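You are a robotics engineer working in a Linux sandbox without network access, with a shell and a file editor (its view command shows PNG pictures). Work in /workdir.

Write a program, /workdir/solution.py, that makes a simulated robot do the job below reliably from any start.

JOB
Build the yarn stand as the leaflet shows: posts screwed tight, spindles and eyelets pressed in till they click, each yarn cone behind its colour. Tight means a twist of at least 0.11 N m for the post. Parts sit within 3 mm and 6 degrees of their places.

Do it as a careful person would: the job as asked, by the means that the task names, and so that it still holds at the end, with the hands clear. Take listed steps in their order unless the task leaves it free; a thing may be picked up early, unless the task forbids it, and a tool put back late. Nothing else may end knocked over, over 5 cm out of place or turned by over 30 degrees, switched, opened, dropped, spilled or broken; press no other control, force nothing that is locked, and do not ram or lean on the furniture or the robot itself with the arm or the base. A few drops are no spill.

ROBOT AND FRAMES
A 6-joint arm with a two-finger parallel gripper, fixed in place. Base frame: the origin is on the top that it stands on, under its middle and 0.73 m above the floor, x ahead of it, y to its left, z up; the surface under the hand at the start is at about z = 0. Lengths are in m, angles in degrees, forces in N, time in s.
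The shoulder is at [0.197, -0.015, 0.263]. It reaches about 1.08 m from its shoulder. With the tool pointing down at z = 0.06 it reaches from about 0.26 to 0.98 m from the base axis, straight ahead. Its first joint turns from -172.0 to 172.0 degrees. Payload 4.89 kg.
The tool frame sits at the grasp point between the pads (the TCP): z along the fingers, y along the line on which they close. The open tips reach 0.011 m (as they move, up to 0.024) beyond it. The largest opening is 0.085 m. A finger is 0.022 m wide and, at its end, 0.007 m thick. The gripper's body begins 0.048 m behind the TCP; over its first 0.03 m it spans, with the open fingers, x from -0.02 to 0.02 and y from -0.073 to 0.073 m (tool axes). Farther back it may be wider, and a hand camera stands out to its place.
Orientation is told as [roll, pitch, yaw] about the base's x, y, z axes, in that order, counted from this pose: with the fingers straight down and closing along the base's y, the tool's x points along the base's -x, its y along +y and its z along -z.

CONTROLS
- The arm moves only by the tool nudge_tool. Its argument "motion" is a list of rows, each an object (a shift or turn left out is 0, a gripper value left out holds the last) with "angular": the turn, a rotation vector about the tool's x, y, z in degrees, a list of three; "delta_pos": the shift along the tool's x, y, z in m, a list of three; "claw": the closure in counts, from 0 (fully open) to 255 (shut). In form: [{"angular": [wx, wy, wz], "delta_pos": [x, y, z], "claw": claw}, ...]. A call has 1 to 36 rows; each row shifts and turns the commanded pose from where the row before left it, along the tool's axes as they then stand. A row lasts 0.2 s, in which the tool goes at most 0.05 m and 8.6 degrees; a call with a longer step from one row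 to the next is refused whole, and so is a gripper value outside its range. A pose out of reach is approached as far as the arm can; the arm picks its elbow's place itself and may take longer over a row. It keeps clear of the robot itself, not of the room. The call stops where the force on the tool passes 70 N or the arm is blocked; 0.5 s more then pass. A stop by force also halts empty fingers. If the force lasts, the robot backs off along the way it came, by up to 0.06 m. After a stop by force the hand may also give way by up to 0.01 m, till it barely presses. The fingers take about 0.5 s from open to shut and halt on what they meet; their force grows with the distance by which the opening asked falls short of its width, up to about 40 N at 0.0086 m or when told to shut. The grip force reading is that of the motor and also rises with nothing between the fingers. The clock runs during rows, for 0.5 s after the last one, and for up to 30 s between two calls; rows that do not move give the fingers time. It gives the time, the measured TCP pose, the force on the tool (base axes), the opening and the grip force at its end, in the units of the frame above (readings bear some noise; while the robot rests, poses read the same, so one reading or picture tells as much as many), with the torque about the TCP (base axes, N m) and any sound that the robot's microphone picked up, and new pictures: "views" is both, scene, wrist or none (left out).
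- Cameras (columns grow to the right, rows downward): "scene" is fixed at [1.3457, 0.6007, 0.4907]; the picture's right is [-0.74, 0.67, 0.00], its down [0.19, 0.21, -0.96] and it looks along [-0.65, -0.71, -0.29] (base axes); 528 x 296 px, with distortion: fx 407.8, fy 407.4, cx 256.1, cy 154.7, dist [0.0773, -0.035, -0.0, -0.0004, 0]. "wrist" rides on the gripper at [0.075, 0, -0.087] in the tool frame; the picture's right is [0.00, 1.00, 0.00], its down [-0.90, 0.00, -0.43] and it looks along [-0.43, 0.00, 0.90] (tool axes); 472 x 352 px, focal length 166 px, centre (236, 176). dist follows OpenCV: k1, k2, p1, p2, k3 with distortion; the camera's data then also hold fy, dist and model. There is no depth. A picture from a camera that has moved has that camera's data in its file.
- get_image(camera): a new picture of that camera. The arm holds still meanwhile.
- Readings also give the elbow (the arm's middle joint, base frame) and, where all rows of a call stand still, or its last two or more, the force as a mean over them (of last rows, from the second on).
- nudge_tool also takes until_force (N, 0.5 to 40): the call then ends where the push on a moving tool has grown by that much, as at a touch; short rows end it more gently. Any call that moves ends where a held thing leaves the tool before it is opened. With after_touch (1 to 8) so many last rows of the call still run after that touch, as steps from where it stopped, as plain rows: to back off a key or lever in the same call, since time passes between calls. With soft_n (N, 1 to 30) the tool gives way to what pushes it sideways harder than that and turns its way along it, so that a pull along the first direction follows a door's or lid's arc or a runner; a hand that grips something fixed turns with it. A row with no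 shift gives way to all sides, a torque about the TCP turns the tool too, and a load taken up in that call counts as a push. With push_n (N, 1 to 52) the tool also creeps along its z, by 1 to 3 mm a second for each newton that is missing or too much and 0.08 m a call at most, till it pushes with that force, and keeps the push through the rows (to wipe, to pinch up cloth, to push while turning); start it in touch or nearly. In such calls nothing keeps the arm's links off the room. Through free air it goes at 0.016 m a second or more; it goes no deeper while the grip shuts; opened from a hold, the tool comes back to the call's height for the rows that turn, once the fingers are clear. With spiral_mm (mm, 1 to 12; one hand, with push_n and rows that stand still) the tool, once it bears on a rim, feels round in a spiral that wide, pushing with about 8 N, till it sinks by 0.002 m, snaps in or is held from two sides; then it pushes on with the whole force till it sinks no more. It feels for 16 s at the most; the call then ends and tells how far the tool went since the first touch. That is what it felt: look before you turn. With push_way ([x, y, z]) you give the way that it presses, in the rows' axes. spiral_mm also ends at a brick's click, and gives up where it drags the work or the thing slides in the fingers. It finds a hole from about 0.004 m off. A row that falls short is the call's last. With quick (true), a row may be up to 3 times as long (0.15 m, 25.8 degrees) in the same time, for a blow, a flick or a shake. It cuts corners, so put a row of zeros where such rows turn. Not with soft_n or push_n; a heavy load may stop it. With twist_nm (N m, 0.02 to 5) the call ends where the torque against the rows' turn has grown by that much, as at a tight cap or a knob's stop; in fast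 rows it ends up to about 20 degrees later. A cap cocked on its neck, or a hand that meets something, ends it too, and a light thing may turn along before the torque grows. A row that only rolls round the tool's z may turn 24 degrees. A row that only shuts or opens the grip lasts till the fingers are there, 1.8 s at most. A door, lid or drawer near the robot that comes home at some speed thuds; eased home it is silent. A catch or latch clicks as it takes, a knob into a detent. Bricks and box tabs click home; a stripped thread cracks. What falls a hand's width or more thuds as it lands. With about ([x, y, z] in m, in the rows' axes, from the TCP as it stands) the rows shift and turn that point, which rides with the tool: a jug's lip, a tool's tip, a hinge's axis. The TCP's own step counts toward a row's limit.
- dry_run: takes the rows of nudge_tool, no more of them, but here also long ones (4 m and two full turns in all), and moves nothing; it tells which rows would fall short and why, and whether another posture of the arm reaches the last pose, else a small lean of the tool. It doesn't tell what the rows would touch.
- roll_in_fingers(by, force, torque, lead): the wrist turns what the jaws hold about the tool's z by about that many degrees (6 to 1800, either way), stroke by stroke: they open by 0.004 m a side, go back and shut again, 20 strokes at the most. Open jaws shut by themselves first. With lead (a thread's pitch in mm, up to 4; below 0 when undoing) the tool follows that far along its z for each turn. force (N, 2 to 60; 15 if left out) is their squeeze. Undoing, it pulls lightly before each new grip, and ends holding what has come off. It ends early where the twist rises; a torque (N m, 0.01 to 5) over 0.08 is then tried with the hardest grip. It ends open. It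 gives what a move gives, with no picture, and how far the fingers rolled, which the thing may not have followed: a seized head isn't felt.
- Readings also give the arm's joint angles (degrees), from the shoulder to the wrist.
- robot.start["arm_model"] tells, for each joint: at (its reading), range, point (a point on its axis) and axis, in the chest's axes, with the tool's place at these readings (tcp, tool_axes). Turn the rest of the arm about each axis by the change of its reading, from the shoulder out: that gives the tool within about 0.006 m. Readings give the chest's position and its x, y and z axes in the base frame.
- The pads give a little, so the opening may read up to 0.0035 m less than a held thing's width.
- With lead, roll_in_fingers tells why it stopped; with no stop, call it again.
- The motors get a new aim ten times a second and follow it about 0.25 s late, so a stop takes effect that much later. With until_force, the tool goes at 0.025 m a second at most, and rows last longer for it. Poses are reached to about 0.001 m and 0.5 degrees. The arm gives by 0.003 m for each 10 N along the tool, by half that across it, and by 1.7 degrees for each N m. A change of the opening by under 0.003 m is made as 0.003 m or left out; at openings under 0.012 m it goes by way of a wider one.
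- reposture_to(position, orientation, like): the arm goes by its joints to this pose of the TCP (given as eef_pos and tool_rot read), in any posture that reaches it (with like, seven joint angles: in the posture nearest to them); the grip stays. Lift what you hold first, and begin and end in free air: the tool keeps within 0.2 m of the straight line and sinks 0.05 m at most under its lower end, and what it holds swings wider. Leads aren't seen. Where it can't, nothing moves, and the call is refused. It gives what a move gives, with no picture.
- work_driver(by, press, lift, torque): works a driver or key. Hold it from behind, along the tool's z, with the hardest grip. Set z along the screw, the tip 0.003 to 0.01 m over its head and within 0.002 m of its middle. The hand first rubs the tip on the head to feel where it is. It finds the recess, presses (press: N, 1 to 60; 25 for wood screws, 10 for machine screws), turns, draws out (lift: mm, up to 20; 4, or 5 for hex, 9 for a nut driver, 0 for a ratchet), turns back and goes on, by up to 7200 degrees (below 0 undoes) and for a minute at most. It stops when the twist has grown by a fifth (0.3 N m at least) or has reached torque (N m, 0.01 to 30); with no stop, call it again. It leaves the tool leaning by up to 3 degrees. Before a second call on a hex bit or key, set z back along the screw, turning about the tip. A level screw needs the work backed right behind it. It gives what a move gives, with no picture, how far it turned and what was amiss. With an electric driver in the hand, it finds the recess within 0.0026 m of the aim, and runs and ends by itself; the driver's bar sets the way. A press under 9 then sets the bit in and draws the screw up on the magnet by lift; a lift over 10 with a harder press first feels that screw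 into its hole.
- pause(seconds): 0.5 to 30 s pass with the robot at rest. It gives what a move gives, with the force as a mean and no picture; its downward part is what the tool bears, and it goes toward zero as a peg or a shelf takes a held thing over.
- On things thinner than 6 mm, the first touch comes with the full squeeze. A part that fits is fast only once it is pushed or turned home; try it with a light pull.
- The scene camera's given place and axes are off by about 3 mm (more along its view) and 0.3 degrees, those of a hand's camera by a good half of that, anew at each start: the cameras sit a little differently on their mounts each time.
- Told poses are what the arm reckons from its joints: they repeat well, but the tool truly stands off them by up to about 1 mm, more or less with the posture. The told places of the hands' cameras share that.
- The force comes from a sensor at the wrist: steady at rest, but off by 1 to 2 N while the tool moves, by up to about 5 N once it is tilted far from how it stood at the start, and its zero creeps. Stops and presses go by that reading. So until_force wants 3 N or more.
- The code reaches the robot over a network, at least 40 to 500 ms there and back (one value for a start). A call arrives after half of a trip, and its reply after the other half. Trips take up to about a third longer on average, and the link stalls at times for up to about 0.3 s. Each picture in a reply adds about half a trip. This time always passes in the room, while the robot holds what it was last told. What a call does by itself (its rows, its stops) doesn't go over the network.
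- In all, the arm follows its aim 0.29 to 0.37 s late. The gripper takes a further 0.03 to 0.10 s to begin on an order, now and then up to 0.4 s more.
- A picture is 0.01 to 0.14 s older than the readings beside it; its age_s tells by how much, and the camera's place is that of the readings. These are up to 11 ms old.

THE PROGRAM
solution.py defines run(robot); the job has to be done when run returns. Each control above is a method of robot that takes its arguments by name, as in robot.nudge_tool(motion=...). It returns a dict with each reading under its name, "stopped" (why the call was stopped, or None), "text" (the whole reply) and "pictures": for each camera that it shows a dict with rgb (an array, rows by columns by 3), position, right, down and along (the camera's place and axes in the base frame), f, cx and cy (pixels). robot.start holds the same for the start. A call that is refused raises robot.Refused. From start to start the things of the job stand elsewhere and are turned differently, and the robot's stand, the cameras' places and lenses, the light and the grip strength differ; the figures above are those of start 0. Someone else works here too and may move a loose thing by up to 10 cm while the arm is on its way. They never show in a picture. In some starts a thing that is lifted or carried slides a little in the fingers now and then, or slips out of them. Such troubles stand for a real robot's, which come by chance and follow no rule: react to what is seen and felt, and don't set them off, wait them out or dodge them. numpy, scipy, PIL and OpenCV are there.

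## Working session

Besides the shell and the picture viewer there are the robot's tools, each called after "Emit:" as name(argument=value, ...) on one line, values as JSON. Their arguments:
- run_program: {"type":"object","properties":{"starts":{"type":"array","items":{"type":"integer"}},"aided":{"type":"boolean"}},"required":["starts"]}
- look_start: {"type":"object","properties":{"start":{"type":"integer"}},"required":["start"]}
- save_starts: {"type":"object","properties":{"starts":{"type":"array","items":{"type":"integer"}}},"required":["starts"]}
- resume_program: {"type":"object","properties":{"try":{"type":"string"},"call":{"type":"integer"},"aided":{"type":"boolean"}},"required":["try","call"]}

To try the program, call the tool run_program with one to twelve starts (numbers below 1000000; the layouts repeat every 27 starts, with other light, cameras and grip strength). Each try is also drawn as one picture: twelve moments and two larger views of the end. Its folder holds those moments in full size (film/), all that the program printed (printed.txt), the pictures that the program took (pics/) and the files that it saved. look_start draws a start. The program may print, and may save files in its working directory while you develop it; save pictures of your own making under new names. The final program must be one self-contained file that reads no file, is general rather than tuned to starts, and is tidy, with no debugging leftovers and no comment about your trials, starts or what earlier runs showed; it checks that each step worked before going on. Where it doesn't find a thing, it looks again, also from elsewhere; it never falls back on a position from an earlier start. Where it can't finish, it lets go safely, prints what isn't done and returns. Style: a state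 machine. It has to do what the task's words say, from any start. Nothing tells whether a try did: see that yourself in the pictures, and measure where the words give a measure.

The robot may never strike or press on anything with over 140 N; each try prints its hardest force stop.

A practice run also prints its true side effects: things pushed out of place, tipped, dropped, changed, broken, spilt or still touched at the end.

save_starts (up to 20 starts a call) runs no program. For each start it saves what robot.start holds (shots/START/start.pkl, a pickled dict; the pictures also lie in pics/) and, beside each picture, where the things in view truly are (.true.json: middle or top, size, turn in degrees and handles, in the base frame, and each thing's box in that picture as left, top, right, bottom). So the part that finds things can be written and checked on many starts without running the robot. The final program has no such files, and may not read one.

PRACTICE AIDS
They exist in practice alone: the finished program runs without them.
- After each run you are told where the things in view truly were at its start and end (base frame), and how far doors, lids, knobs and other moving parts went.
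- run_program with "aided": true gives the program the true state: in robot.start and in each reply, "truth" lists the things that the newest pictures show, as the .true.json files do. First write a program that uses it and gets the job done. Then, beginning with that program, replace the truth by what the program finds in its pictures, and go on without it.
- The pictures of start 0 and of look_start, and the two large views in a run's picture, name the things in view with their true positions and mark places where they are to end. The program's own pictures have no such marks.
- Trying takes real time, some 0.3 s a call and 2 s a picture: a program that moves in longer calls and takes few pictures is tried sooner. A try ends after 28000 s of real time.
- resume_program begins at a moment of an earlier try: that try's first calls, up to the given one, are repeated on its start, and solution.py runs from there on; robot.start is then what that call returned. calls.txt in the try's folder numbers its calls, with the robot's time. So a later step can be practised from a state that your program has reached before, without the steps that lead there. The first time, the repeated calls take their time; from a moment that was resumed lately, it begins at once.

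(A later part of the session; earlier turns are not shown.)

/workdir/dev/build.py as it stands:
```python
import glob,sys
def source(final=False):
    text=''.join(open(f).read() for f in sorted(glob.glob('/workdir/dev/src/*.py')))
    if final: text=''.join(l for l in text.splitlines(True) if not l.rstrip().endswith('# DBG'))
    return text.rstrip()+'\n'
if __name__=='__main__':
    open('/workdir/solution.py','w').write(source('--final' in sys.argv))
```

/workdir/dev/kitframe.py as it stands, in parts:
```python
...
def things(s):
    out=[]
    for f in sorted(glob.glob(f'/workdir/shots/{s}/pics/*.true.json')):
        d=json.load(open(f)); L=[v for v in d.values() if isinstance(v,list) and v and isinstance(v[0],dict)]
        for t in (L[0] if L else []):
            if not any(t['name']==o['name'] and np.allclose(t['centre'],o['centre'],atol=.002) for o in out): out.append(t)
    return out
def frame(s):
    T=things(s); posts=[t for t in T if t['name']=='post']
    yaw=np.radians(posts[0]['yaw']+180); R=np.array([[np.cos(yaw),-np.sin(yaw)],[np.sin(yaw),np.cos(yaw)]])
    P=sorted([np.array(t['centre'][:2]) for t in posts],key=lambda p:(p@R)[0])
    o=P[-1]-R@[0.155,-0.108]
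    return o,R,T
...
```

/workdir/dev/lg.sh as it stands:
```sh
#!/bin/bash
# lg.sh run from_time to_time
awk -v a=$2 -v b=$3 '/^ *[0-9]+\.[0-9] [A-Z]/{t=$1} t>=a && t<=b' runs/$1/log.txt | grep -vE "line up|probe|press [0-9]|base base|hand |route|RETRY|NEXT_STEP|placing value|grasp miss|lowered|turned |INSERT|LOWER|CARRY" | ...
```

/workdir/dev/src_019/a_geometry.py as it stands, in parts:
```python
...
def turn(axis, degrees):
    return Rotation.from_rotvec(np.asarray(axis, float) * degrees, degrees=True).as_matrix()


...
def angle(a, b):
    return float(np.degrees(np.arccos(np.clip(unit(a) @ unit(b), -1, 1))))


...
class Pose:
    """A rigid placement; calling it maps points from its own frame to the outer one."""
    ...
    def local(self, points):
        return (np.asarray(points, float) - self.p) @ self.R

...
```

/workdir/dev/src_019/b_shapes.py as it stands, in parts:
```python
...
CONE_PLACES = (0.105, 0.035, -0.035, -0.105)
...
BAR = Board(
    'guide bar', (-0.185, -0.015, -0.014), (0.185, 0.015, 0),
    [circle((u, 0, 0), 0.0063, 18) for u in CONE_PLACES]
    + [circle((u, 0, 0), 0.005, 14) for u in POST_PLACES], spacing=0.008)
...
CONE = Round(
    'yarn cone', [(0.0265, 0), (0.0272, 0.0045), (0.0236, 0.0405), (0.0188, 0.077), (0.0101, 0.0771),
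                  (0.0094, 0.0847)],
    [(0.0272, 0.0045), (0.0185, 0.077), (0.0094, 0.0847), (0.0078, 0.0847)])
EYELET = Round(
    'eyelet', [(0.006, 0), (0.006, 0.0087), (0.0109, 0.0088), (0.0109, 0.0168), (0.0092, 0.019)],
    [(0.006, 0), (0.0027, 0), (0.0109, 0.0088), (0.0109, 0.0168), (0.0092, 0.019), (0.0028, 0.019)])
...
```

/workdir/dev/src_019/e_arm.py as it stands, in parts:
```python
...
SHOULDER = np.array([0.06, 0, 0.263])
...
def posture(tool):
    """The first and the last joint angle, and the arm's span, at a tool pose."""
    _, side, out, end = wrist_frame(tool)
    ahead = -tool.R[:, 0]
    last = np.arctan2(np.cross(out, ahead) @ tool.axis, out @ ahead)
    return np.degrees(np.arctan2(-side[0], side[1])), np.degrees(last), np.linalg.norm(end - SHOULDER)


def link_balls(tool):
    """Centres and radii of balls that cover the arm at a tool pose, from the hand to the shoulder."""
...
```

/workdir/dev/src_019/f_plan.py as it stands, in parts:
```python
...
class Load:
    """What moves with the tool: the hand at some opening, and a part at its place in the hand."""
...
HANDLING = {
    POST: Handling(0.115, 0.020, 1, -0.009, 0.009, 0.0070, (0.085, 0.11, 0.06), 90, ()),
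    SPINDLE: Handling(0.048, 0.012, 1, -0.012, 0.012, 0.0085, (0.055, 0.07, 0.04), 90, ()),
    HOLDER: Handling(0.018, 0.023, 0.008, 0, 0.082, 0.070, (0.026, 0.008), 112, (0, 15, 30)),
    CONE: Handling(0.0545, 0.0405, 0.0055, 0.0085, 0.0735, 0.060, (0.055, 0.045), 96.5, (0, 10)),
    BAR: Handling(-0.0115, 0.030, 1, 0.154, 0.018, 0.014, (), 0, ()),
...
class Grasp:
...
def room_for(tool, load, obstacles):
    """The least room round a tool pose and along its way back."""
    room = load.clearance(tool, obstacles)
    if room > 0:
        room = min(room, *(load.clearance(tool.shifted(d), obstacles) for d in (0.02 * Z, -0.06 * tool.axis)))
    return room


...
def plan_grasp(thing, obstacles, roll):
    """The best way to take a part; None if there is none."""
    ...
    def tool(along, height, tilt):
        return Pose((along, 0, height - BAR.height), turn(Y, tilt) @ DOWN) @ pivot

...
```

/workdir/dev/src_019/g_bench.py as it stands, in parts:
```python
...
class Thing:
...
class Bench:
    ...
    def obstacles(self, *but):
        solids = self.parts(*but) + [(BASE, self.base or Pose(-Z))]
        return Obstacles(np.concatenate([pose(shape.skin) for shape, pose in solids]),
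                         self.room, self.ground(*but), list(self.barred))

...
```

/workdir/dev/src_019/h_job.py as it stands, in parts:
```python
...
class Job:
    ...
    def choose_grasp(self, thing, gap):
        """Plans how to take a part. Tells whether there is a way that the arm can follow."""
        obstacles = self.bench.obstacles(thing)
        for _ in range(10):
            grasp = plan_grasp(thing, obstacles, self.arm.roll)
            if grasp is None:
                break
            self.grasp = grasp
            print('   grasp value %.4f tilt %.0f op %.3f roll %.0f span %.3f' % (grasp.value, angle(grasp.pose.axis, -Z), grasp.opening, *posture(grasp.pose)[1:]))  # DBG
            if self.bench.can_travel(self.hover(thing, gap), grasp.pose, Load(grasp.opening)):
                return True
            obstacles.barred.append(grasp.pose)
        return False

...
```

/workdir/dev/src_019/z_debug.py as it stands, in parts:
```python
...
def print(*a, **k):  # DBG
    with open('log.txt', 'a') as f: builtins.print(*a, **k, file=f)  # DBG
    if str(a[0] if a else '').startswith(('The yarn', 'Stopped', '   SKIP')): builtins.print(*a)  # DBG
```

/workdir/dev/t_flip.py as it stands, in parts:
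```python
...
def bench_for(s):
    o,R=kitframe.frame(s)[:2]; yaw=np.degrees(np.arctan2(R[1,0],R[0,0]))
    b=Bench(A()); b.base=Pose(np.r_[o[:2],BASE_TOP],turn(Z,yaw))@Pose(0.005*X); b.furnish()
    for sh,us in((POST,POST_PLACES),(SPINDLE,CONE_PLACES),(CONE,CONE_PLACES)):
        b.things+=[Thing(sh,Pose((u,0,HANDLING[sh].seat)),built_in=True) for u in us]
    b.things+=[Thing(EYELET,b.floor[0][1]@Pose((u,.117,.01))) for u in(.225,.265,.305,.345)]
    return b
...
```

```bash
cd /workdir && cat dev/src/g_bench.py; grep -n -A12 "def ground_height" dev/src/*.py
```

```text
# ---------------------------------------------------------------- what lies where

PLAUSIBLE, LIKELY, CERTAIN = 0.42, 0.5, 0.62    # agreements
KIT = {POST: 2, SPINDLE: 4, HOLDER: 4, CONE: 4, BAR: 1, EYELET: 4}
OVERVIEWS = [(0.52, -0.15, 0.45), (0.42, -0.25, 0.48), (0.5, 0.2, 0.45), (0.7, -0.1, 0.42)]
# Viewpoints in the base's frame: x, y, z and the hand's yaw.
TOURS = [
    [(0.2, 0.24, 0.28, -90), (0.25, 0, 0.24, -90), (0, 0.02, 0.31, -90), (-0.27, -0.12, 0.27, -90),
     (-0.25, 0.1, 0.25, -70)],
    [(-0.3, -0.05, 0.24, -20), (-0.2, 0.22, 0.26, -120), (0.1, 0.25, 0.28, -90), (0.3, 0.1, 0.24, -30)],
    [(0.25, -0.08, 0.26, 0), (0, -0.05, 0.3, -130), (-0.4, -0.15, 0.26, -140), (-0.3, 0.1, 0.3, 170)],
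]


@dataclass(eq=False)
class Thing:
    shape: object
    pose: Pose                  # relative to the base once it is built in
    colour: str = ''
    quality: float = 0.0        # how surely the pictures showed it
    views: tuple = ()           # the close views of one that has fallen
    shades: tuple = ()          # in the holes of the bar
    misses: int = 0             # how often the fingers did not get round it
    built_in: bool = False

    @property
    def middle(self):
        return self.pose(self.shape.middle)

    def is_at(self, other):
        return np.linalg.norm(self.middle - other.middle) < 0.012


class Bench:
    """The room, the base and the parts, as the pictures show them."""

    def __init__(self, arm):
        self.arm, self.base, self.things, self.labels = arm, None, [], []
        self.room, self.floor, self.barred = [], [(TABLE, Pose())], []
        self.album = []         # wide views of the table as it was at first
        self.first_base = None  # the base's pose in them
        self.examined = []      # places at which a lost part was looked for
        self.first_shades = ()  # in the holes of the bar as it was laid out

    def pose_of(self, thing):
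        return self.base @ thing.pose if thing.built_in else thing.pose

    def loose(self, shape):
        return [t for t in self.things if t.shape is shape and not t.built_in]

    def bar(self):
        return next(t for t in self.things if t.shape is BAR)

    def parts(self, *but):
        return [(t.shape, self.pose_of(t)) for t in self.things if t not in but]

    def screens(self, *but):
        """All that may hide a part from the camera."""
        return self.parts(*but) + self.floor[2:] + self.room + ROBOT[:1] + [(BASE, self.base)]

    def ground(self, *but):
        """All that a part may lie on."""
        boards = [(shape, pose) for shape, pose in self.parts(*but) if shape is BAR]
        return self.floor + boards + ([(BASE, self.base)] if self.base else [])

    def obstacles(self, *but):
        solids = self.parts(*but) + [(BASE, self.base or Pose(-Z))]
        return Obstacles(np.concatenate([pose(shape.skin) for shape, pose in solids]),
                         self.room, self.ground(*but), list(self.barred))

    # -------------------------------------------------- getting about

    def can_travel(self, goal, onward, load, but=()):
        """Tells whether there is a safe way to the goal, and on from there, that the arm can follow."""
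        route = plan_route(self.arm.aim, goal, load, self.obstacles(*but))
        return route is not None and self.arm.can_follow(route + [onward])

    def travel(self, goal, load, opening=None, but=()):
        """Goes to the goal, keeping clear of everything. Tells whether it got there."""
        arm = self.arm
        route = plan_route(arm.aim, goal, load, self.obstacles(*but))
        if route is None:
            return False
        route = [arm.aim] + route
        if arm.follow(route[1:], opening):
            arm.ease_aim()
            return True
        if not arm.lost_hold:
            here = int(np.argmin([distance_between(arm.pose, pose) for pose in route]))
            self.barred.append(route[min(here + 1, len(route) - 1)])
            arm.follow(route[max(here - 2, 0):here][::-1] or route[:1])
        return False

    def look_from(self, tool):
        """A picture from the nearest pose to that one at which the empty hand is in the clear."""
        roll = posture(tool)[1]
        tool = within_reach(tool @ Pose(R=turn(Z, np.clip(roll, -150, 150) - roll)))
        load = Load(FULL_OPENING)
        self.travel(way_out(tool, load, self.obstacles())[-1], load, FULL_OPENING)
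        return self.arm.look()

    def look_at(self, place, distance, bearing=None):
        """A picture of a place from the handiest pose, if need be with the camera at a bearing from it."""
        load, obstacles, options = Load(FULL_OPENING), self.obstacles(), []
        screens = self.room + ROBOT[:1] + [(s, pose) for s, pose in self.parts() if s.height > 0.05]
        for heading in range(0, 360, 30) if bearing is None else bearing + np.array([0, -20, 20, -45, 45]):
            for lean, farther in ((22, 0), (22, 0.05), (38, 0), (38, 0.06), (22, 0.12)):
                eye = place + (distance + farther) * turn(Z, heading) @ turn(Y, lean) @ Z
                hidden = any(s.blocks(pose.local([place + 0.02 * Z]), pose.local(eye))[0] for s, pose in screens)
                for yaw in heading + np.array([180, 90, -90]):
                    tool = pointing((0, 0, 0), yaw)
                    tool = tool.shifted(eye - tool(CAMERA_MOUNT.p))
                    room = load.clearance(tool, obstacles) if reachable(tool) else 0
                    if room > 0.008:
                        cost = (0.05 * hidden + 0.1 * farther + 0.0002 * lean + 0.004 * (yaw != heading + 180)
                                + 4e-5 * abs(posture(tool)[1] - self.arm.roll)
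                                + 0.0002 * abs(0 if bearing is None else heading - bearing))
                        options.append((cost - min(room, 0.025), tool))
        if not options:
            away = unit((self.base.p - place) * [1, 1, 0])
            return self.look_from(pointing(place + distance * (Z + away), np.degrees(np.arctan2(*away[1::-1]))))
        self.travel(min(options, key=lambda o: o[0])[1], load, FULL_OPENING)
        return self.arm.look()

    def tour(self, viewpoints):
        heading = np.degrees(np.arctan2(self.base.R[1, 0], self.base.R[0, 0]))
        return [self.look_from(pointing(self.base(v[:3]), heading + v[3])) for v in viewpoints]

    # -------------------------------------------------- the base

    def spot_base(self, view):
        """Searches a view for the base. Tells whether it is there."""
        others = [(t.shape, t.pose) for t in self.things if not t.built_in]
        found = [fit([view], BASE, pose, (0.01, 0.01, 0, 0, 0, 3), others)
                 for pose in find_boards([view], BASE, BASE_TOP, view.tool.p, 0.7)]
        pose, quality = max(found, key=lambda f: f[1], default=(None, 0))
        note(self.arm, 'spot base', view, BASE, pose, quality)  # DBG
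        if quality > 0.48:
            self.base = pose
        return quality > 0.48

    def refit_base(self, view):
        """Follows small moves of the base. Tells whether it is about where it was."""
        pose, quality = fit([view], BASE, self.base, (0.003, 0.003, 0, 0, 0, 1), self.parts())
        note(self.arm, 'base', view, BASE, pose, quality, self.base)  # DBG
        if quality > PLAUSIBLE:
            self.base = pose
        return quality > PLAUSIBLE

    def refit_built_in(self, thing, view):
        """Measures how a part that is built in sits within its play."""
        pose, quality = fit([view], thing.shape, self.pose_of(thing), (0.001, 0.001, 0.0003, 0.2, 0.1, 0.3),
                            self.parts(thing))
        note(self.arm, 'built in', view, thing.shape, pose, quality, self.pose_of(thing))  # DBG
        if quality > PLAUSIBLE:
            thing.pose = self.base.inverse() @ pose

    def furnish(self):
        """Lays out the room round the base."""
        kit = Pose(self.base.p * [1, 1, 0], self.base.R)
        self.room = [(WALL, kit), (WINDOW, kit), (LEAFLET, kit @ LEAFLET_PLACE)]
        self.floor = [(box, kit) for box in [TABLE, MAT] + RACKS]

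    def survey(self):
        """Finds the base and the parts, and calibrates the camera. Tells whether that worked."""
        for position in OVERVIEWS:
            overview = self.look_from(pointing(position, 0))
            if self.spot_base(overview):
                break
        else:
            return False
        self.furnish()
        self.album = [overview] + self.tour(TOURS[0])
        self.base, quality = calibrate(self.arm.camera, self.album, self.base)
        if quality < 0.55:
            return False
        self.furnish()
        for shape in KIT:
            self.search(shape, self.album)
        middle = pointing(self.base((-0.02, 0.02, 0.115)), 0)
        views = self.album + [self.look_from(middle @ Pose(R=turn(Z, roll - posture(middle)[1])))
                              for roll in (120, 0, -120)]
        self.base, quality = calibrate(self.arm.camera, views, self.base)
        self.labels = [yarn_colour(views, self.base(joined(rectangle(
            (u - 0.026, LABEL_OFFSET - 0.008), (u + 0.026, LABEL_OFFSET + 0.008), 0, 0.004))[0]))
            for u in CONE_PLACES]
        print('survey', self.base.p, '%.2f' % quality, self.labels, Pose().step_to(self.arm.camera.error) * 1000)  # DBG
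        self.first_base = self.base
        return quality > 0.55 and len(set(self.labels)) == len(CONE_PLACES)

    # -------------------------------------------------- the loose parts

    def has_room(self, thing, *but):
        """Tells whether a part could be where it seems to be, for all else that is there."""
        solids = self.parts(thing, *but) + self.room + ROBOT + [(BASE, self.base)]
        return nearest(thing.middle[None], solids)[0] > 0.4 * min(thing.shape.radius, 0.01)

    def standing(self, shape, views, centre, half):
        """Loose parts of this shape that the views show the right way up, the likeliest first."""
        screens = self.screens(*self.loose(shape))
        if shape is BAR:
            found = [fit_resting(views, BAR, pose, screens)
                     for pose in find_boards(views, BAR, 0.018, centre, half, self.base)]
            found.sort(key=lambda f: -f[1])
        else:
            found = find_standing(views, shape, centre, half, screens)
        things = [Thing(shape, pose, colour_of(views, shape, pose), quality) for pose, quality in found]
        print('   found', shape.name, ' '.join('%.2f(%.3f %.3f)%s' % (t.quality, *t.pose.p[:2], '' if self.has_room(t, *self.loose(shape)) else 'X') for t in things[:KIT[shape] + 2]))  # DBG
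        return [t for t in things if t.quality > PLAUSIBLE and self.has_room(t, *self.loose(shape))
                and BASE.distance(self.base.local(t.pose.p) * [1, 1, 0]) > 0.004]

    def search(self, shape, views):
        """Forgets the loose parts of this shape and finds them afresh."""
        found = self.standing(shape, views, self.base.p, 0.7)
        self.things = [t for t in self.things if t not in self.loose(shape)]
        self.things += found[:KIT[shape] - sum(t.shape is shape for t in self.things)]

    def refit(self, thing, view):
        """Measures a loose part in a close view. Tells whether it is about where it was."""
        view.stress_faint_edges()
        if thing.views:
            view.leave_out(self.parts(thing))
            pose, quality = refit_fallen([*thing.views, view], thing.shape, thing.pose,
                                         self.screens(thing), self.ground(thing))
        else:
            pose, quality = fit_resting([view], thing.shape, thing.pose, self.screens(thing))
        note(self.arm, 'refit', view, thing.shape, pose, quality, thing.pose)  # DBG
        seen = quality > (0.55 if thing.shape is BAR else PLAUSIBLE)
        if seen:
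            thing.pose = pose
            thing.shades += rim_shades(view, pose) if thing.shape is BAR else ()
        return seen

    def is_racked(self, thing):
        return not has_fallen(thing.pose) and ground_height(thing.pose.p, self.floor) > thing.pose.p[2] + 0.004

    def is_upturned(self, bar):
        """Tells whether the bar lies face down: from below, its holes don't look as dark as they did at first."""
        self.first_shades = self.first_shades or bar.shades
        print('   shades', np.array(bar.shades), np.array(self.first_shades))  # DBG
        if debug_upturned(self): return True  # DBG
        return bool(bar.shades) and np.mean(bar.shades) > 0.37 + 0.45 * np.mean(self.first_shades)

    def search_near(self, thing, view):
        """Looks for a part that stands near the place where it was. Tells whether it shows there."""
        for found in self.standing(thing.shape, [view], thing.pose.p, 0.3 if thing.shape is BAR else 0.14):
            if found.colour == thing.colour and found.quality > LIKELY \
                    and not any(found.is_at(t) for t in self.loose(thing.shape) if t is not thing):
                thing.pose = found.pose
                return True
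        return False

    def look_again(self, thing, view):
        """Looks round about for a part that is not just where it was. Tells whether it is near there."""
        if thing.views:
            return self.examine(thing)
        return self.search_near(thing, view) or self.search_near(thing, self.look_at(thing.pose.p, 0.27))

    def examine(self, thing, *but):
        """Looks from three sides at a part that may lie any way up. Tells whether it is there."""
        shape, middle = thing.shape, thing.middle
        heading = np.degrees(np.arctan2(thing.pose.axis[1], thing.pose.axis[0]))
        views = [self.look_at(middle, 0.15 + 0.3 * shape.height, heading + side) for side in (90, 270, 0)]
        screens, ground, found = self.screens(thing, *but), self.ground(thing), []
        for view in views:
            view.stress_faint_edges()
            view.leave_out(self.parts(thing, *but))
        for view in views:
            leads = find_leads(view, shape, thing.colour or MATERIAL[shape], middle,
                               0.02 + 0.2 * shape.height, ground)
            found += [fit_fallen([view] + [v for v in views if v is not view], shape, lead, screens, ground)
                      for lead, _ in leads[:1]]
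        pose, quality = max(found, key=lambda f: f[1], default=(thing.pose, 0))
        print('   examined', ' '.join('%.2f' % q for _, q in found), 'lean %.0f' % angle(pose.axis, Z), pose(shape.middle) * 1000)  # DBG
        for view in views: note(self.arm, 'examine', view, shape, pose, quality)  # DBG
        thing.pose, thing.quality, thing.views = pose, quality, tuple(views)
        if angle(pose.axis, Z) < 8:
            thing.pose, thing.views = Pose(thing.middle - shape.middle), ()
        return quality > LIKELY and self.has_room(thing, *but)

    def take_stock(self, shape, colour, views, earlier=()):
        """Finds the standing parts of one kind afresh, then one that has strayed; gives that one, or None."""
        known = self.loose(shape)
        self.search(shape, views)
        new = [t for t in self.loose(shape) if not any(t.is_at(old) for old in known)]
        for thing in new:
            if thing.colour == colour and thing.quality > (0.75 if shape is BAR else CERTAIN):
                return thing
        for view, old in zip_longest(views, earlier):
            if old:
                view.compare(old, [Pose(), self.first_base @ self.base.inverse()])
            else:
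                view.stress_faint_edges()
        if shape is BAR:
            found = find_leaning_bar(views, self.base.p, self.screens(*self.loose(BAR)))
            bars = self.loose(BAR) + [Thing(BAR, pose, '', quality) for pose, quality in found if quality > LIKELY]
            print('   leaning', ' '.join('%.2f' % q for _, q in found))  # DBG
            self.things = [t for t in self.things if t.shape is not BAR] + sorted(bars, key=lambda t: t.quality)[-1:]
            return None
        for pose in self.leads(shape, colour, views, new):
            stray = Thing(shape, pose, colour)
            self.examined.append(stray.middle)
            if self.examine(stray, *new):
                self.things = [t for t in self.things if t not in new] + [stray]
                room = KIT[shape] - sum(t.shape is shape for t in self.things)
                self.things += [t for t in new if self.has_room(t)][:max(room, 0)]
                return stray
        return next(iter(new), None)

    def leads(self, shape, colour, views, unsure):
        """The likeliest poses of a part that has strayed; places that were examined before count less."""
        material = colour or MATERIAL[shape]
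        leads = [(t.pose, 0.5 * t.quality) for t in unsure if t.colour == colour and 0 in RESTS[shape]]
        for view in views:
            view.leave_out(self.parts(*unsure))
        for view in views:
            leads += [(pose, score * likeness(views, material, pose(inner_points(shape))))
                      for pose, score in find_leads(view, shape, material, self.base.p, 0.6, self.ground())]
        leads = distinct(shape, [
            (pose, score / 2 ** sum(shape.distance(pose.local(place)) < 0.008 for place in self.examined))
            for pose, score in leads if self.has_room(Thing(shape, pose), *unsure)])
        print('   leads', ' '.join('%.2f(%.3f %.3f)' % (q, *p(shape.middle)[:2]) for p, q in leads[:6]))  # DBG
        return [pose for pose, score in leads[:4] if score > 0.04]

    def prospects(self, shape, colour, first, lost):
        """Loose parts of one kind: the known ones, then those that ever wider searches bring up."""
        for search in range(0 if lost else -1, len(TOURS)):
            if search == 0:
                first = self.take_stock(shape, colour, [self.look_from(v.tool) for v in self.album], self.album)
            elif search > 0:
                first = self.take_stock(shape, colour, self.tour(TOURS[search]))
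            yield from sorted((t for t in self.loose(shape) if t.colour == colour), key=lambda t: (
                t is not first, t.quality < 0.55, np.linalg.norm(t.pose.p - self.base.p)))
dev/src/b_shapes.py:84:def ground_height(points, ground):
dev/src/b_shapes.py-85-    """The height of the topmost of some level boxes under each point."""
dev/src/b_shapes.py-86-    heights = np.zeros(points.shape[:-1])
dev/src/b_shapes.py-87-    for box, pose in ground:
dev/src/b_shapes.py-88-        local = pose.local(points) * [1, 1, 0] + box.high[2] * Z
dev/src/b_shapes.py-89-        heights = np.maximum(heights, (box.distance(local) < 1e-6) * pose(local)[..., 2])
dev/src/b_shapes.py-90-    return heights
dev/src/b_shapes.py-91-
dev/src/b_shapes.py-92-
dev/src/b_shapes.py-93-def has_fallen(pose):
dev/src/b_shapes.py-94-    return angle(pose.axis, Z) > 40
dev/src/b_shapes.py-95-
dev/src/b_shapes.py-96-
```

```bash
cd /workdir && sed -n 336,362p dev/src/h_job.py
```

```text
    def turn_over(self):
        """Raises the bar by one end till it hangs, and lays it down on its other face."""
        arm, bar, grasp = self.arm, self.thing, self.grasp
        if self.bench.refit(bar, arm.look()):
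            self.follow_part(bar)
        if not self.bench.travel(self.hover(bar, 0.025), Load(grasp.opening), grasp.opening):
            raise Trouble('the end of the guide bar is out of reach')
        self.seize()
        arm.follow([grasp.part @ tool for tool in RAISING[1:]])
        self.require_hold()
        print('   raised', arm.force, arm.torque, arm.opening, arm.look().number)  # DBG
        arm.feel(-0.012 * Z, 4, stride=0.002)
        frame = grasp.part.shifted((arm.aim.p - grasp.part(RAISING[-1].p)) * Z)
        print('   foot', (frame.p - grasp.part.p) * 1000, arm.force)  # DBG
        for first in range(0, len(LAYING), 3):
            arm.follow([frame @ tool for tool in LAYING[first:first + 3]])
            self.require_hold()
            print('   laying', arm.force, arm.torque, arm.opening)  # DBG
            frame = frame.shifted(GIVE * max(arm.force[2] - 6, 0) * Z)
        arm.feel(-0.045 * Z, 5, stride=0.003)
        print('   laid', arm.force, arm.torque, arm.opening, arm.pose.p * 1000, arm.look().number)  # DBG
        self.grip = arm.pose.inverse() @ grasp.part
        self.let_go()
        bar.shades = ()
        self.step.attempts += 1
        return State.FIND
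```

```bash
cd /workdir && dev/lg.sh 019_start4 290 420 170 | head -70
```

```text
 290.8 TAKE 
   #32 refit eyelet q 0.78 [ 0.44  0.21 -0.    0.    0.    0.  ] err [-84.27  84.51  -0.34]
   gripped 0.0204 of 0.0220 49.8 [ 1.25 -0.88  1.51] [0.2  0.14 0.  ]
   #33 built in guide bar q 0.79 [1.46 0.07 0.05 0.   0.   0.1 ] err [-0.33  0.79 -0.16]
   #34 built in guide bar q 0.78 [-0.99  0.14 -0.05 -0.    0.02 -0.07] err [-0.43  0.84 -0.21]
 307.6 PRESS 
   ! 311.2 snap None
 312.3 CHECK 
   #35 check eyelet q 0.79 [-0.46 -0.15  0.5   0.09 -0.28 -0.  ] err [-253.44   85.13  164.89]
 315.1 FIND eyelet at +35 mm
   grasp value 0.0113 tilt 7 op 0.042 roll -25 span 0.787
   #36 refit eyelet q 0.79 [-0.92  0.53 -0.02  0.    0.    0.  ] err [-56.62  56.32  -0.39]
 320.2 TAKE 
   #37 refit eyelet q 0.82 [-0.1  -0.14  0.02  0.    0.    0.  ] err [-56.76  56.22  -0.37]
   gripped 0.0204 of 0.0220 49.7 [ 0.05 -0.65  1.53] [0.14 0.08 0.01]
   #38 built in guide bar q 0.78 [ 0.01  0.04  0.01  0.   -0.02  0.03] err [-0.45  0.91 -0.2 ]
   #39 built in guide bar q 0.74 [ 0.12 -0.14  0.1   0.   -0.02 -0.09] err [-0.86  1.26 -0.1 ]
 337.9 PRESS 
   ! 342.6 snap None
 343.6 CHECK 
   #40 check eyelet q 0.83 [-0.24  0.18  0.12 -0.01 -0.16  0.  ] err [-303.4   136.5   164.71]
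 346.5 FIND eyelet at -35 mm
   grasp value 0.0045 tilt 14 op 0.042 roll 6 span 0.801
   #41 refit eyelet q 0.80 [-0.92  0.57 -0.01  0.    0.    0.  ] err [-28.3   28.95  -0.47]
 352.0 TAKE 
   #42 refit eyelet q 0.80 [-0.29  0.24 -0.02  0.    0.    0.  ] err [-28.31  29.32  -0.48]
   gripped 0.0221 of 0.0220 49.7 [ 0.47 -1.54  1.69] [ 0.13  0.17 -0.01]
   #43 built in guide bar q 0.89 [-0.9   0.05 -0.13  0.01  0.03  0.1 ] err [ 0.23  0.52 -0.23]
   #44 built in guide bar q 0.84 [-0.14  0.02  0.09  0.04 -0.01  0.08] err [ 0.26  0.21 -0.14]
 372.1 PRESS 
   ! 376.7 snap None
 377.8 CHECK 
   #45 check eyelet q 0.80 [-0.24  0.26 -0.3  -0.09 -0.28  0.  ] err [-351.85  186.05  164.28]
 380.6 FIND eyelet at -105 mm
   found eyelet 0.73(0.867 -0.598) 0.51(0.781 -0.505) 0.42(0.833 -0.570) 0.40(0.808 -0.545) 0.36(0.854 -0.577) 0.35(0.790 -0.527)
   leads 0.62(0.355 -0.297) 0.50(0.317 -0.257) 0.42(0.771 -0.503) 0.40(0.827 -0.567) 0.37(0.569 -0.621) 0.36(0.567 -0.683)
   examined 0.16 0.19 0.08 lean 115 [ 371.91 -278.54   18.32]
   #54 examine eyelet q 0.19 err [-494.09  319.46   -1.68]
   examined 0.26 0.11 0.06 lean 91 [ 337.76 -267.87   16.63]
   #57 examine eyelet q 0.26 err [-528.24  330.13   -3.37]
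   examined 0.26 0.26 0.30 lean 19 [ 775.63 -500.6    24.98]
   #60 examine eyelet q 0.30 err [-90.37  97.4    4.98]
   examined 0.30 0.33 0.35 lean 64 [ 845.91 -560.35   27.36]
   #63 examine eyelet q 0.35 err [-20.09  37.65   7.36]
   found eyelet 0.76(0.866 -0.597) 0.41(0.833 -0.570) 0.41(0.804 -0.541) 0.40(0.857 -0.580) 0.36(0.514 -0.565) 0.27(0.209 0.186)
   leads 0.64(0.645 -0.463) 0.63(0.883 -0.567) 0.61(0.705 -0.359) 0.60(0.687 -0.339) 0.60(0.657 -0.477) 0.59(0.721 -0.373)
   examined 0.42 0.32 0.33 lean 95 [ 640.38 -465.37   40.14]
   #70 examine eyelet q 0.42 err [-225.62  132.63   20.14]
   examined 0.34 0.45 0.43 lean 68 [ 874.4  -591.74   27.86]
   #73 examine eyelet q 0.45 err [8.4  6.26 7.86]
   examined 0.32 0.33 0.31 lean 94 [ 701.87 -352.14   14.19]
   #76 examine eyelet q 0.33 err [-164.13  245.86   -5.81]
   examined 0.28 0.33 0.26 lean 90 [ 703.6  -353.52    8.77]
   #79 examine eyelet q 0.33 err [-162.4   244.48  -11.23]
   grasp value -0.0476 tilt 23 op 0.042 roll 6 span 0.807
   #80 refit eyelet q 0.79 [-0.52  0.31 -0.07  0.    0.    0.  ] err [-0.36  1.13 -0.37]
```

```bash
cd /workdir && dev/lg.sh 019_start4 380 2000 170 | sed -n '28,75p'; grep -n "survey" runs/019_start4/log.txt; grep -m3 "found eyelet" runs/019_start4/log.txt
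```

```text
   grasp value -0.0481 tilt 23 op 0.042 roll 6 span 0.807
   #81 refit eyelet q 0.79 [ 0.58  0.12 -0.08  0.    0.    0.  ] err [ 0.1   0.76 -0.46]
 642.1 TAKE 
   ! 644.6 None stopped in row 3: the arm was blocked (forearm on something outside); the commanded pose is now the measured one
   TROUBLE the fingers met something on their way down
 646.8 FIND eyelet at -105 mm
   grasp value -0.0481 tilt 23 op 0.042 roll 6 span 0.807
   #82 refit eyelet q 0.74 [-0.11  0.   -0.05  0.    0.    0.  ] err [ 0.03  0.85 -0.5 ]
 648.9 TAKE 
   #83 refit eyelet q 0.72 [-0.05  0.01 -0.06  0.    0.    0.  ] err [0.01 0.89 0.44]
   ! 652.4 None stopped in row 1: the arm was blocked (forearm on something outside); the commanded pose is now the measured one
   #84 refit eyelet q 0.70 [ 0.24 -0.1  -0.04  0.    0.    0.  ] err [-0.92  0.64 -0.6 ]
   gripped 0.0000 of 0.0220 36.4 [1.4  0.08 1.99] [ 0.08  0.28 -0.12]
   TROUBLE the fingers did not close on the eyelet
 658.1 FIND eyelet at -105 mm
   found eyelet 0.75(0.867 -0.598) 0.53(0.781 -0.505) 0.40(0.857 -0.582) 0.40(0.834 -0.572) 0.40(0.809 -0.546) 0.32(0.790 -0.528)
   grasp value -0.0481 tilt 23 op 0.042 roll 6 span 0.808
   #91 refit eyelet q 0.81 [-0.84  0.74 -0.06  0.    0.    0.  ] err [-0.93  0.85 -0.29]
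 686.2 TAKE 
   ! 688.9 None stopped in row 3: the arm was blocked (forearm on something outside); the commanded pose is now the measured one
   TROUBLE the fingers met something on their way down
 691.0 FIND eyelet at -105 mm
   grasp value -0.0466 tilt 23 op 0.042 roll 6 span 0.807
   #92 refit eyelet q 0.79 [ 0.23 -0.21 -0.06  0.    0.    0.  ] err [-0.95  0.54 -0.34]
 693.1 TAKE 
   ! 695.7 None stopped in row 3: the arm was blocked (forearm on something outside); the commanded pose is now the measured one
   TROUBLE the fingers met something on their way down
 697.9 FIND eyelet at -105 mm
   grasp value -0.0490 tilt 23 op 0.042 roll 6 span 0.807
   #93 refit eyelet q 0.79 [ 0.35  0.15 -0.05  0.    0.    0.  ] err [-0.61  0.36 -0.39]
 699.9 TAKE 
   ! 702.6 None stopped in row 3: the arm was blocked (forearm on something outside); the commanded pose is now the measured one
   TROUBLE the fingers met something on their way down
 704.8 FIND eyelet at -105 mm
   grasp value -0.0483 tilt 23 op 0.042 roll 6 span 0.808
   #94 refit eyelet q 0.78 [-0.03  0.12 -0.05  0.    0.    0.  ] err [-0.53  0.46 -0.44]
 706.9 TAKE 
   ! 710.2 None stopped in row 3: the arm was blocked (forearm on something outside); the commanded pose is now the measured one
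   TROUBLE the fingers met something on their way down
 712.4 FIND eyelet at -105 mm
   grasp value -0.0487 tilt 23 op 0.042 roll 6 span 0.808
   #95 refit eyelet q 0.79 [-0.21 -0.33 -0.08  0.    0.    0.  ] err [-0.92  0.41 -0.52]
 714.5 TAKE 
   ! 718.2 None stopped in row 3: the arm was blocked (forearm on something outside); the commanded pose is now the measured one
   TROUBLE the fingers met something on their way down
 720.6 FIND eyelet at -105 mm
   grasp value -0.0496 tilt 23 op 0.042 roll 6 span 0.807
   #96 refit eyelet q 0.84 [ 0.48  0.22 -0.04  0.    0.    0.  ] err [-0.44  0.18 -0.56]
18:survey [ 0.54 -0.44  0.03] 0.90 ['white', 'red', 'black', 'yellow'] [-0.02 -0.75 -4.54 -1.43  1.54  0.02]
   found eyelet 0.77(0.782 -0.513) 0.76(0.810 -0.541) 0.75(0.839 -0.570) 0.70(0.867 -0.598) 0.48(0.857 -0.581) 0.47(0.800 -0.524)
   found eyelet 0.73(0.867 -0.598) 0.51(0.781 -0.505) 0.42(0.833 -0.570) 0.40(0.808 -0.545) 0.36(0.854 -0.577) 0.35(0.790 -0.527)
   found eyelet 0.76(0.866 -0.597) 0.41(0.833 -0.570) 0.41(0.804 -0.541) 0.40(0.857 -0.580) 0.36(0.514 -0.565) 0.27(0.209 0.186)
```

```bash
cd /workdir && ls -d runs/*start4 runs/*start31 2>/dev/null; for r in runs/01[5-7]_start4; do echo $r; grep -A4 "FIND eyelet" $r/log.txt | grep -E "FIND|grasp value"; tail -3 $r/log.txt; done; cat dev/kitframe.py | head -30; cd dev; python - <<'E'
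from lib import *
import kitframe
seen={}
for s in range(27):
    o,R=kitframe.frame(s)[:2]; yaw=np.degrees(np.arctan2(R[1,0],R[0,0]))
    e=o+R@np.array([.345+.005,.117,0]); 
    seen.setdefault((round(o[0],2),round(o[1],2),round(yaw)),[]).append(s)
for k,v in seen.items():
    R=turn(Z,k[2]); o=np.r_[k[:2],0]
    print(k,v,[round(np.linalg.norm((o+R@np.array([u,v_,0])-SHOULDER)[:2]),3) for u,v_ in ((.35,.117),(.33,-.063),(.33,.037))])
E
```

```text
runs/013_start4
runs/015_start4
runs/016_start4
runs/019_start4
runs/015_start4
 591.6 FIND eyelet at +105 mm from the middle of the base
   grasp value 0.0223 tilt 0 op 0.042 roll -4 span 0.776
   grasp value 0.0230 tilt 0 op 0.042 roll 6 span 0.767
 625.4 FIND eyelet at +35 mm from the middle of the base
   grasp value 0.0202 tilt 7 op 0.042 roll -4 span 0.784
 680.5 FIND eyelet at -35 mm from the middle of the base
   grasp value 0.0173 tilt 14 op 0.042 roll 16 span 0.799
 692.6 FIND eyelet at -35 mm from the middle of the base
   grasp value 0.0179 tilt 14 op 0.042 roll 16 span 0.797
 703.4 FIND eyelet at -35 mm from the middle of the base
   grasp value 0.0178 tilt 14 op 0.042 roll 16 span 0.797
 714.0 FIND eyelet at -35 mm from the middle of the base
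   grasp value 0.0178 tilt 14 op 0.042 roll 16 span 0.798
 724.1 FIND eyelet at -35 mm from the middle of the base
   grasp value 0.0178 tilt 14 op 0.042 roll 16 span 0.797
 734.4 FIND eyelet at -105 mm from the middle of the base
   grasp value 0.0178 tilt 14 op 0.042 roll 16 span 0.798
 744.9 FIND eyelet at -105 mm from the middle of the base
   grasp value 0.0179 tilt 14 op 0.042 roll 17 span 0.798
 755.5 FIND eyelet at -105 mm from the middle of the base
   grasp value 0.0179 tilt 14 op 0.042 roll 17 span 0.798
 765.9 FIND eyelet at -105 mm from the middle of the base
   grasp value 0.0179 tilt 14 op 0.042 roll 17 span 0.798
 776.2 FIND eyelet at -105 mm from the middle of the base
   grasp value 0.0179 tilt 14 op 0.042 roll 17 span 0.798
 786.5 NEXT_STEP 
 786.5 FINISH 
The yarn stand is built.
runs/016_start4
 742.5 FIND eyelet at +105 mm from the middle of the base
   grasp value 0.0223 tilt 0 op 0.042 roll -4 span 0.776
 818.5 FIND eyelet at +35 mm from the middle of the base
   grasp value 0.0196 tilt 7 op 0.042 roll -4 span 0.786
 902.9 FIND eyelet at -35 mm from the middle of the base
   grasp value 0.0148 tilt 14 op 0.042 roll -4 span 0.799
1007.5 FIND eyelet at -105 mm from the middle of the base
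   grasp value -0.0076 tilt 23 op 0.042 roll 155 span 0.808
No click was heard from the eyelet at +35 mm from the middle of the base.
No click was heard from the eyelet at -35 mm from the middle of the base.
No click was heard from the eyelet at -105 mm from the middle of the base.
import json,glob,numpy as np
def things(s):
    out=[]
    for f in sorted(glob.glob(f'/workdir/shots/{s}/pics/*.true.json')):
        d=json.load(open(f)); L=[v for v in d.values() if isinstance(v,list) and v and isinstance(v[0],dict)]
        for t in (L[0] if L else []):
            if not any(t['name']==o['name'] and np.allclose(t['centre'],o['centre'],atol=.002) for o in out): out.append(t)
    return out
def frame(s):
    T=things(s); posts=[t for t in T if t['name']=='post']
    yaw=np.radians(posts[0]['yaw']+180); R=np.array([[np.cos(yaw),-np.sin(yaw)],[np.sin(yaw),np.cos(yaw)]])
    P=sorted([np.array(t['centre'][:2]) for t in posts],key=lambda p:(p@R)[0])
    o=P[-1]-R@[0.155,-0.108]
    return o,R,T
if __name__=='__main__':
  for s in range(27):
    try: o,R,T=frame(s)
    except Exception as e: print(s,'?',e); continue
    k=lambda t:tuple(((np.array(t['centre'][:2])-o)@R).round(3).tolist())
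    print(s,o.round(3),round(np.degrees(np.arctan2(R[1,0],R[0,0]))),'rob',((np.array([0.06,0])-o)@R).round(2),'H',[(*k(t),t['tilt']) if t['tilt'] else k(t) for t in T if t['name']=='cone holder'],'B',[(*k(t),round((t['yaw']-np.degrees(np.arctan2(R[1,0],R[0,0]))+90)%180-90),t['tilt']) for t in T if t['name']=='guide bar'])Traceback (most recent call last):
  File "<stdin>", line 6, in <module>
ValueError: matmul: Input operand 1 has a mismatch in its core dimension 0, with gufunc signature (n?,k),(k,m?)->(n?,m?) (size 3 is different from 2)
```

```bash
cd /workdir/dev; python - <<'E'
from lib import *
import kitframe
seen={}
for s in range(27):
    try: o,R=kitframe.frame(s)[:2]
    except Exception: print('?',s); continue
    yaw=np.degrees(np.arctan2(R[1,0],R[0,0]))
    seen.setdefault((round(float(o[0]),2),round(float(o[1]),2),round(yaw)),[]).append(s)
for k,v in seen.items():
    R=turn(Z,k[2]); o=np.r_[k[:2],0]
    print(k,v,[round(float(np.linalg.norm((o+R@np.array([u,v_,0])-SHOULDER)[:2])),3) for u,v_ in ((.35,.117),(.33,-.063),(.33,.037))])
E
grep -n "number" ../runs/019_start4/log.txt | head -2; ls ../runs/019_start4/ ../runs/019_start4/film | head -30
```

```text
(0.53, -0.33, 0) [0, 10, 13] [0.847, 0.891, 0.852]
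(0.64, -0.28, 0) [1, 11, 14, 15, 16, 22, 26] [0.944, 0.972, 0.942]
(0.58, -0.33, 0) [2, 6, 8, 12, 19, 20] [0.896, 0.936, 0.899]
(0.64, -0.33, 0) [3, 5, 18, 24, 25] [0.954, 0.991, 0.956]
(0.53, -0.43, -45) [4] [0.997, 0.967, 0.969]
(0.58, -0.28, 0) [7] [0.885, 0.917, 0.884]
(0.53, -0.28, 0) [9, 21] [0.836, 0.87, 0.836]
(0.58, 0.11, 45) [17] [0.814, 0.852, 0.816]
(0.48, -0.33, 0) [23] [0.799, 0.847, 0.805]
../runs/019_start4/:
calls.txt
film
film.png
log.txt
notes.pkl
pics
printed.txt
solution.py

../runs/019_start4/film:
00_0s.png
01_56s.png
02_97s.png
03_121s.png
04_159s.png
05_205s.png
06_291s.png
07_364s.png
08_465s.png
09_588s.png
10_808s.png
11_922s.png
```

```bash
cd /workdir/dev; cat > t_far.py <<'E'
from t_flip import *
import lib
b=bench_for(4); print(b.base.p)
b.things=[t for t in b.things if t.shape is not EYELET]
b.things+=[Thing(BAR,Pose((0,0,HANDLING[BAR].seat)),built_in=True)]
t=Thing(EYELET,Pose((.8665,-.598,.010))); b.things.append(t)
def report(g):
    ob=b.obstacles(t); tool=g.pose; balls,radii=link_balls(tool)
    d=(cdist(ob.points,balls)-radii); i,j=np.unravel_index(d.argmin(),d.shape)
    print('value %.4f tilt %.0f'%(g.value,angle(tool.axis,-Z)),np.round(posture(tool),3),'axis',tool.axis,'ball',j,balls[j],'pt',b.base.local(ob.points[i]),'gap %.4f'%d.min(), 'room %.4f'%room_for(tool,Load(g.opening),ob))
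report(plan_grasp(t,b.obstacles(t),0))
b.things+=[Thing(EYELET,Pose((u,0,HANDLING[EYELET].seat)),built_in=True) for u in CONE_PLACES[:3]]
report(plan_grasp(t,b.obstacles(t),0))
for u,v in ((.24,-.063),(.325,-.063),(.24,.037),(.325,.037)): b.things.append(Thing(CONE,b.floor[0][1]@Pose((u,v,.008))))
report(plan_grasp(t,b.obstacles(t),0))
E
python t_far.py; grep -n "nudge\|6[0-9][0-9]\." ../runs/019_start4/calls.txt | grep -E " 64[0-9]\." | head
```

```text
[ 0.5383 -0.4376  0.03  ]
value -0.0138 tilt 23 [-46.765 -24.905   0.808] axis [ 0.3672 -0.1336 -0.9205] ball 15 [ 0.6455 -0.5578  0.2346] pt [ 0.1667 -0.0032  0.1578] gap 0.0025 room 0.0025
value -0.0138 tilt 23 [-46.765 -24.905   0.808] axis [ 0.3672 -0.1336 -0.9205] ball 15 [ 0.6455 -0.5578  0.2346] pt [ 0.1667 -0.0032  0.1578] gap 0.0025 room 0.0025
323:323 640.1 s nudge_tool
324:324 641.0 s dry_run
325:325 642.1 s nudge_tool
326:326 642.2 s get_image
327:327 643.2 s nudge_tool
328:328 644.6 s nudge_tool
329:329 645.5 s nudge_tool
330:330 646.8 s nudge_tool
331:331 647.7 s dry_run
332:332 648.9 s nudge_toolTraceback (most recent call last):
  File "/workdir/dev/t_far.py", line 15, in <module>
    report(plan_grasp(t,b.obstacles(t),0))
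    ~~~~~~^^^^^^^^^^^^^^^^^^^^^^^^^^^^^^^^
  File "/workdir/dev/t_far.py", line 8, in report
    ob=b.obstacles(t); tool=g.pose; balls,radii=link_balls(tool)
                            ^^^^^^
AttributeError: 'NoneType' object has no attribute 'pose'
```

View /workdir/runs/019_start4/film/10_808s.png

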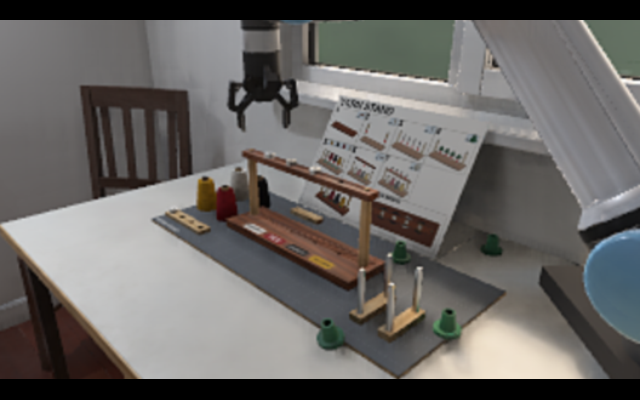

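```bash
cd /workdir && dev/lg.sh 019_start9 280 2000 170 | head -48
```

```text
 305.8 TAKE 
   TROUBLE the fingers met something on their way down
 310.2 FIND guide bar at +0 mm
   grasp value 0.0073 tilt 0 op 0.050 roll -39 span 0.388
   #34 refit guide bar q 0.65 [ 0.13 -0.47  1.19  2.32  0.89  0.01] err [ 0.76 -0.87  0.91]
   grasp value 0.0079 tilt 2 op 0.050 roll -39 span 0.397
   #35 refit guide bar q 0.72 [-0.81  0.16 -0.49 -2.32 -0.89 -0.02] err [ 0.05 -0.99  0.43]
 318.6 TAKE 
   TROUBLE the fingers met something on their way down
 323.0 FIND guide bar at +0 mm
 323.0 SHOVE 
   shove [ 0.75 -0.2   0.04] [ 0.06 -0.42 -0.91] [-0.04  0.04  0.  ]
   shoved [-39.85  40.6    0.51] [-1.1 -1.1  1.6]
   TROUBLE the guide bar is hemmed in
 334.5 FIND guide bar at +0 mm
   found guide bar 0.76(0.517 -0.190) 0.63(0.587 -0.186) 0.59(0.447 -0.194)
   grasp value -0.0003 tilt 0 op 0.050 roll -46 span 0.331
   #42 refit guide bar q 0.73 [ 0.15 -0.28 -0.84  0.   -0.   -0.02] err [ 0.1  -1.15  0.56]
   grasp value 0.0007 tilt 0 op 0.050 roll -46 span 0.331
   #43 refit guide bar q 0.76 [ 0.87  0.25 -0.51  5.2  -0.31  0.07] err [ 0.95 -0.22  0.08]
 366.9 TAKE 
   TROUBLE the fingers met something on their way down
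 371.4 FIND guide bar at +0 mm
   grasp value -0.0013 tilt 9 op 0.050 roll -51 span 0.316
   #44 refit guide bar q 0.73 [-0.62 -0.18  0.13 -5.2   0.3  -0.17] err [ 0.34 -1.08  0.16]
   grasp value -0.0016 tilt 7 op 0.050 roll -48 span 0.304
   #45 refit guide bar q 0.75 [ 0.01  0.32  0.18 -0.   -0.    0.18] err [ 0.34 -0.76  0.34]
 382.8 TAKE 
   TROUBLE the fingers met something on their way down
 387.3 FIND guide bar at +0 mm
 387.3 SHOVE 
   shove [ 0.72 -0.19  0.04] [ 0.05 -0.42 -0.91] [-0.02  0.02  0.  ]
   shoved [-22.77  23.41   1.81] [-0.6 -2.5  2.7]
   TROUBLE the guide bar is hemmed in
 397.9 FIND guide bar at +0 mm
   found guide bar 0.76(0.501 -0.189) 0.61(0.571 -0.184) 0.60(0.432 -0.194)
   grasp value -0.0040 tilt 7 op 0.050 roll -45 span 0.344
   #52 refit guide bar q 0.76 [ 0.12 -0.24 -0.45 -0.    0.   -0.16] err [ 0.36 -1.88  0.82]
   grasp value -0.0024 tilt 7 op 0.050 roll -45 span 0.344
   #53 refit guide bar q 0.71 [-0.55  0.54 -2.89  0.   -0.    0.13] err [-0.22 -1.38 -2.07]
 431.7 TAKE 
   TROUBLE the fingers met something on their way down
 436.4 FIND guide bar at +0 mm
   grasp value -0.0091 tilt 14 op 0.050 roll -42 span 0.372
   #54 refit guide bar q 0.80 [ 0.28 -0.69  3.22  0.   -0.   -0.07] err [ 0.11 -2.05  1.15]
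   grasp value -0.0034 tilt 0 op 0.050 roll -48 span 0.316
   #55 refit guide bar q 0.73 [ 0.77  0.18 -0.88  5.36 -0.32  0.13] err [ 0.85 -1.16  0.3 ]
 449.2 TAKE 
```

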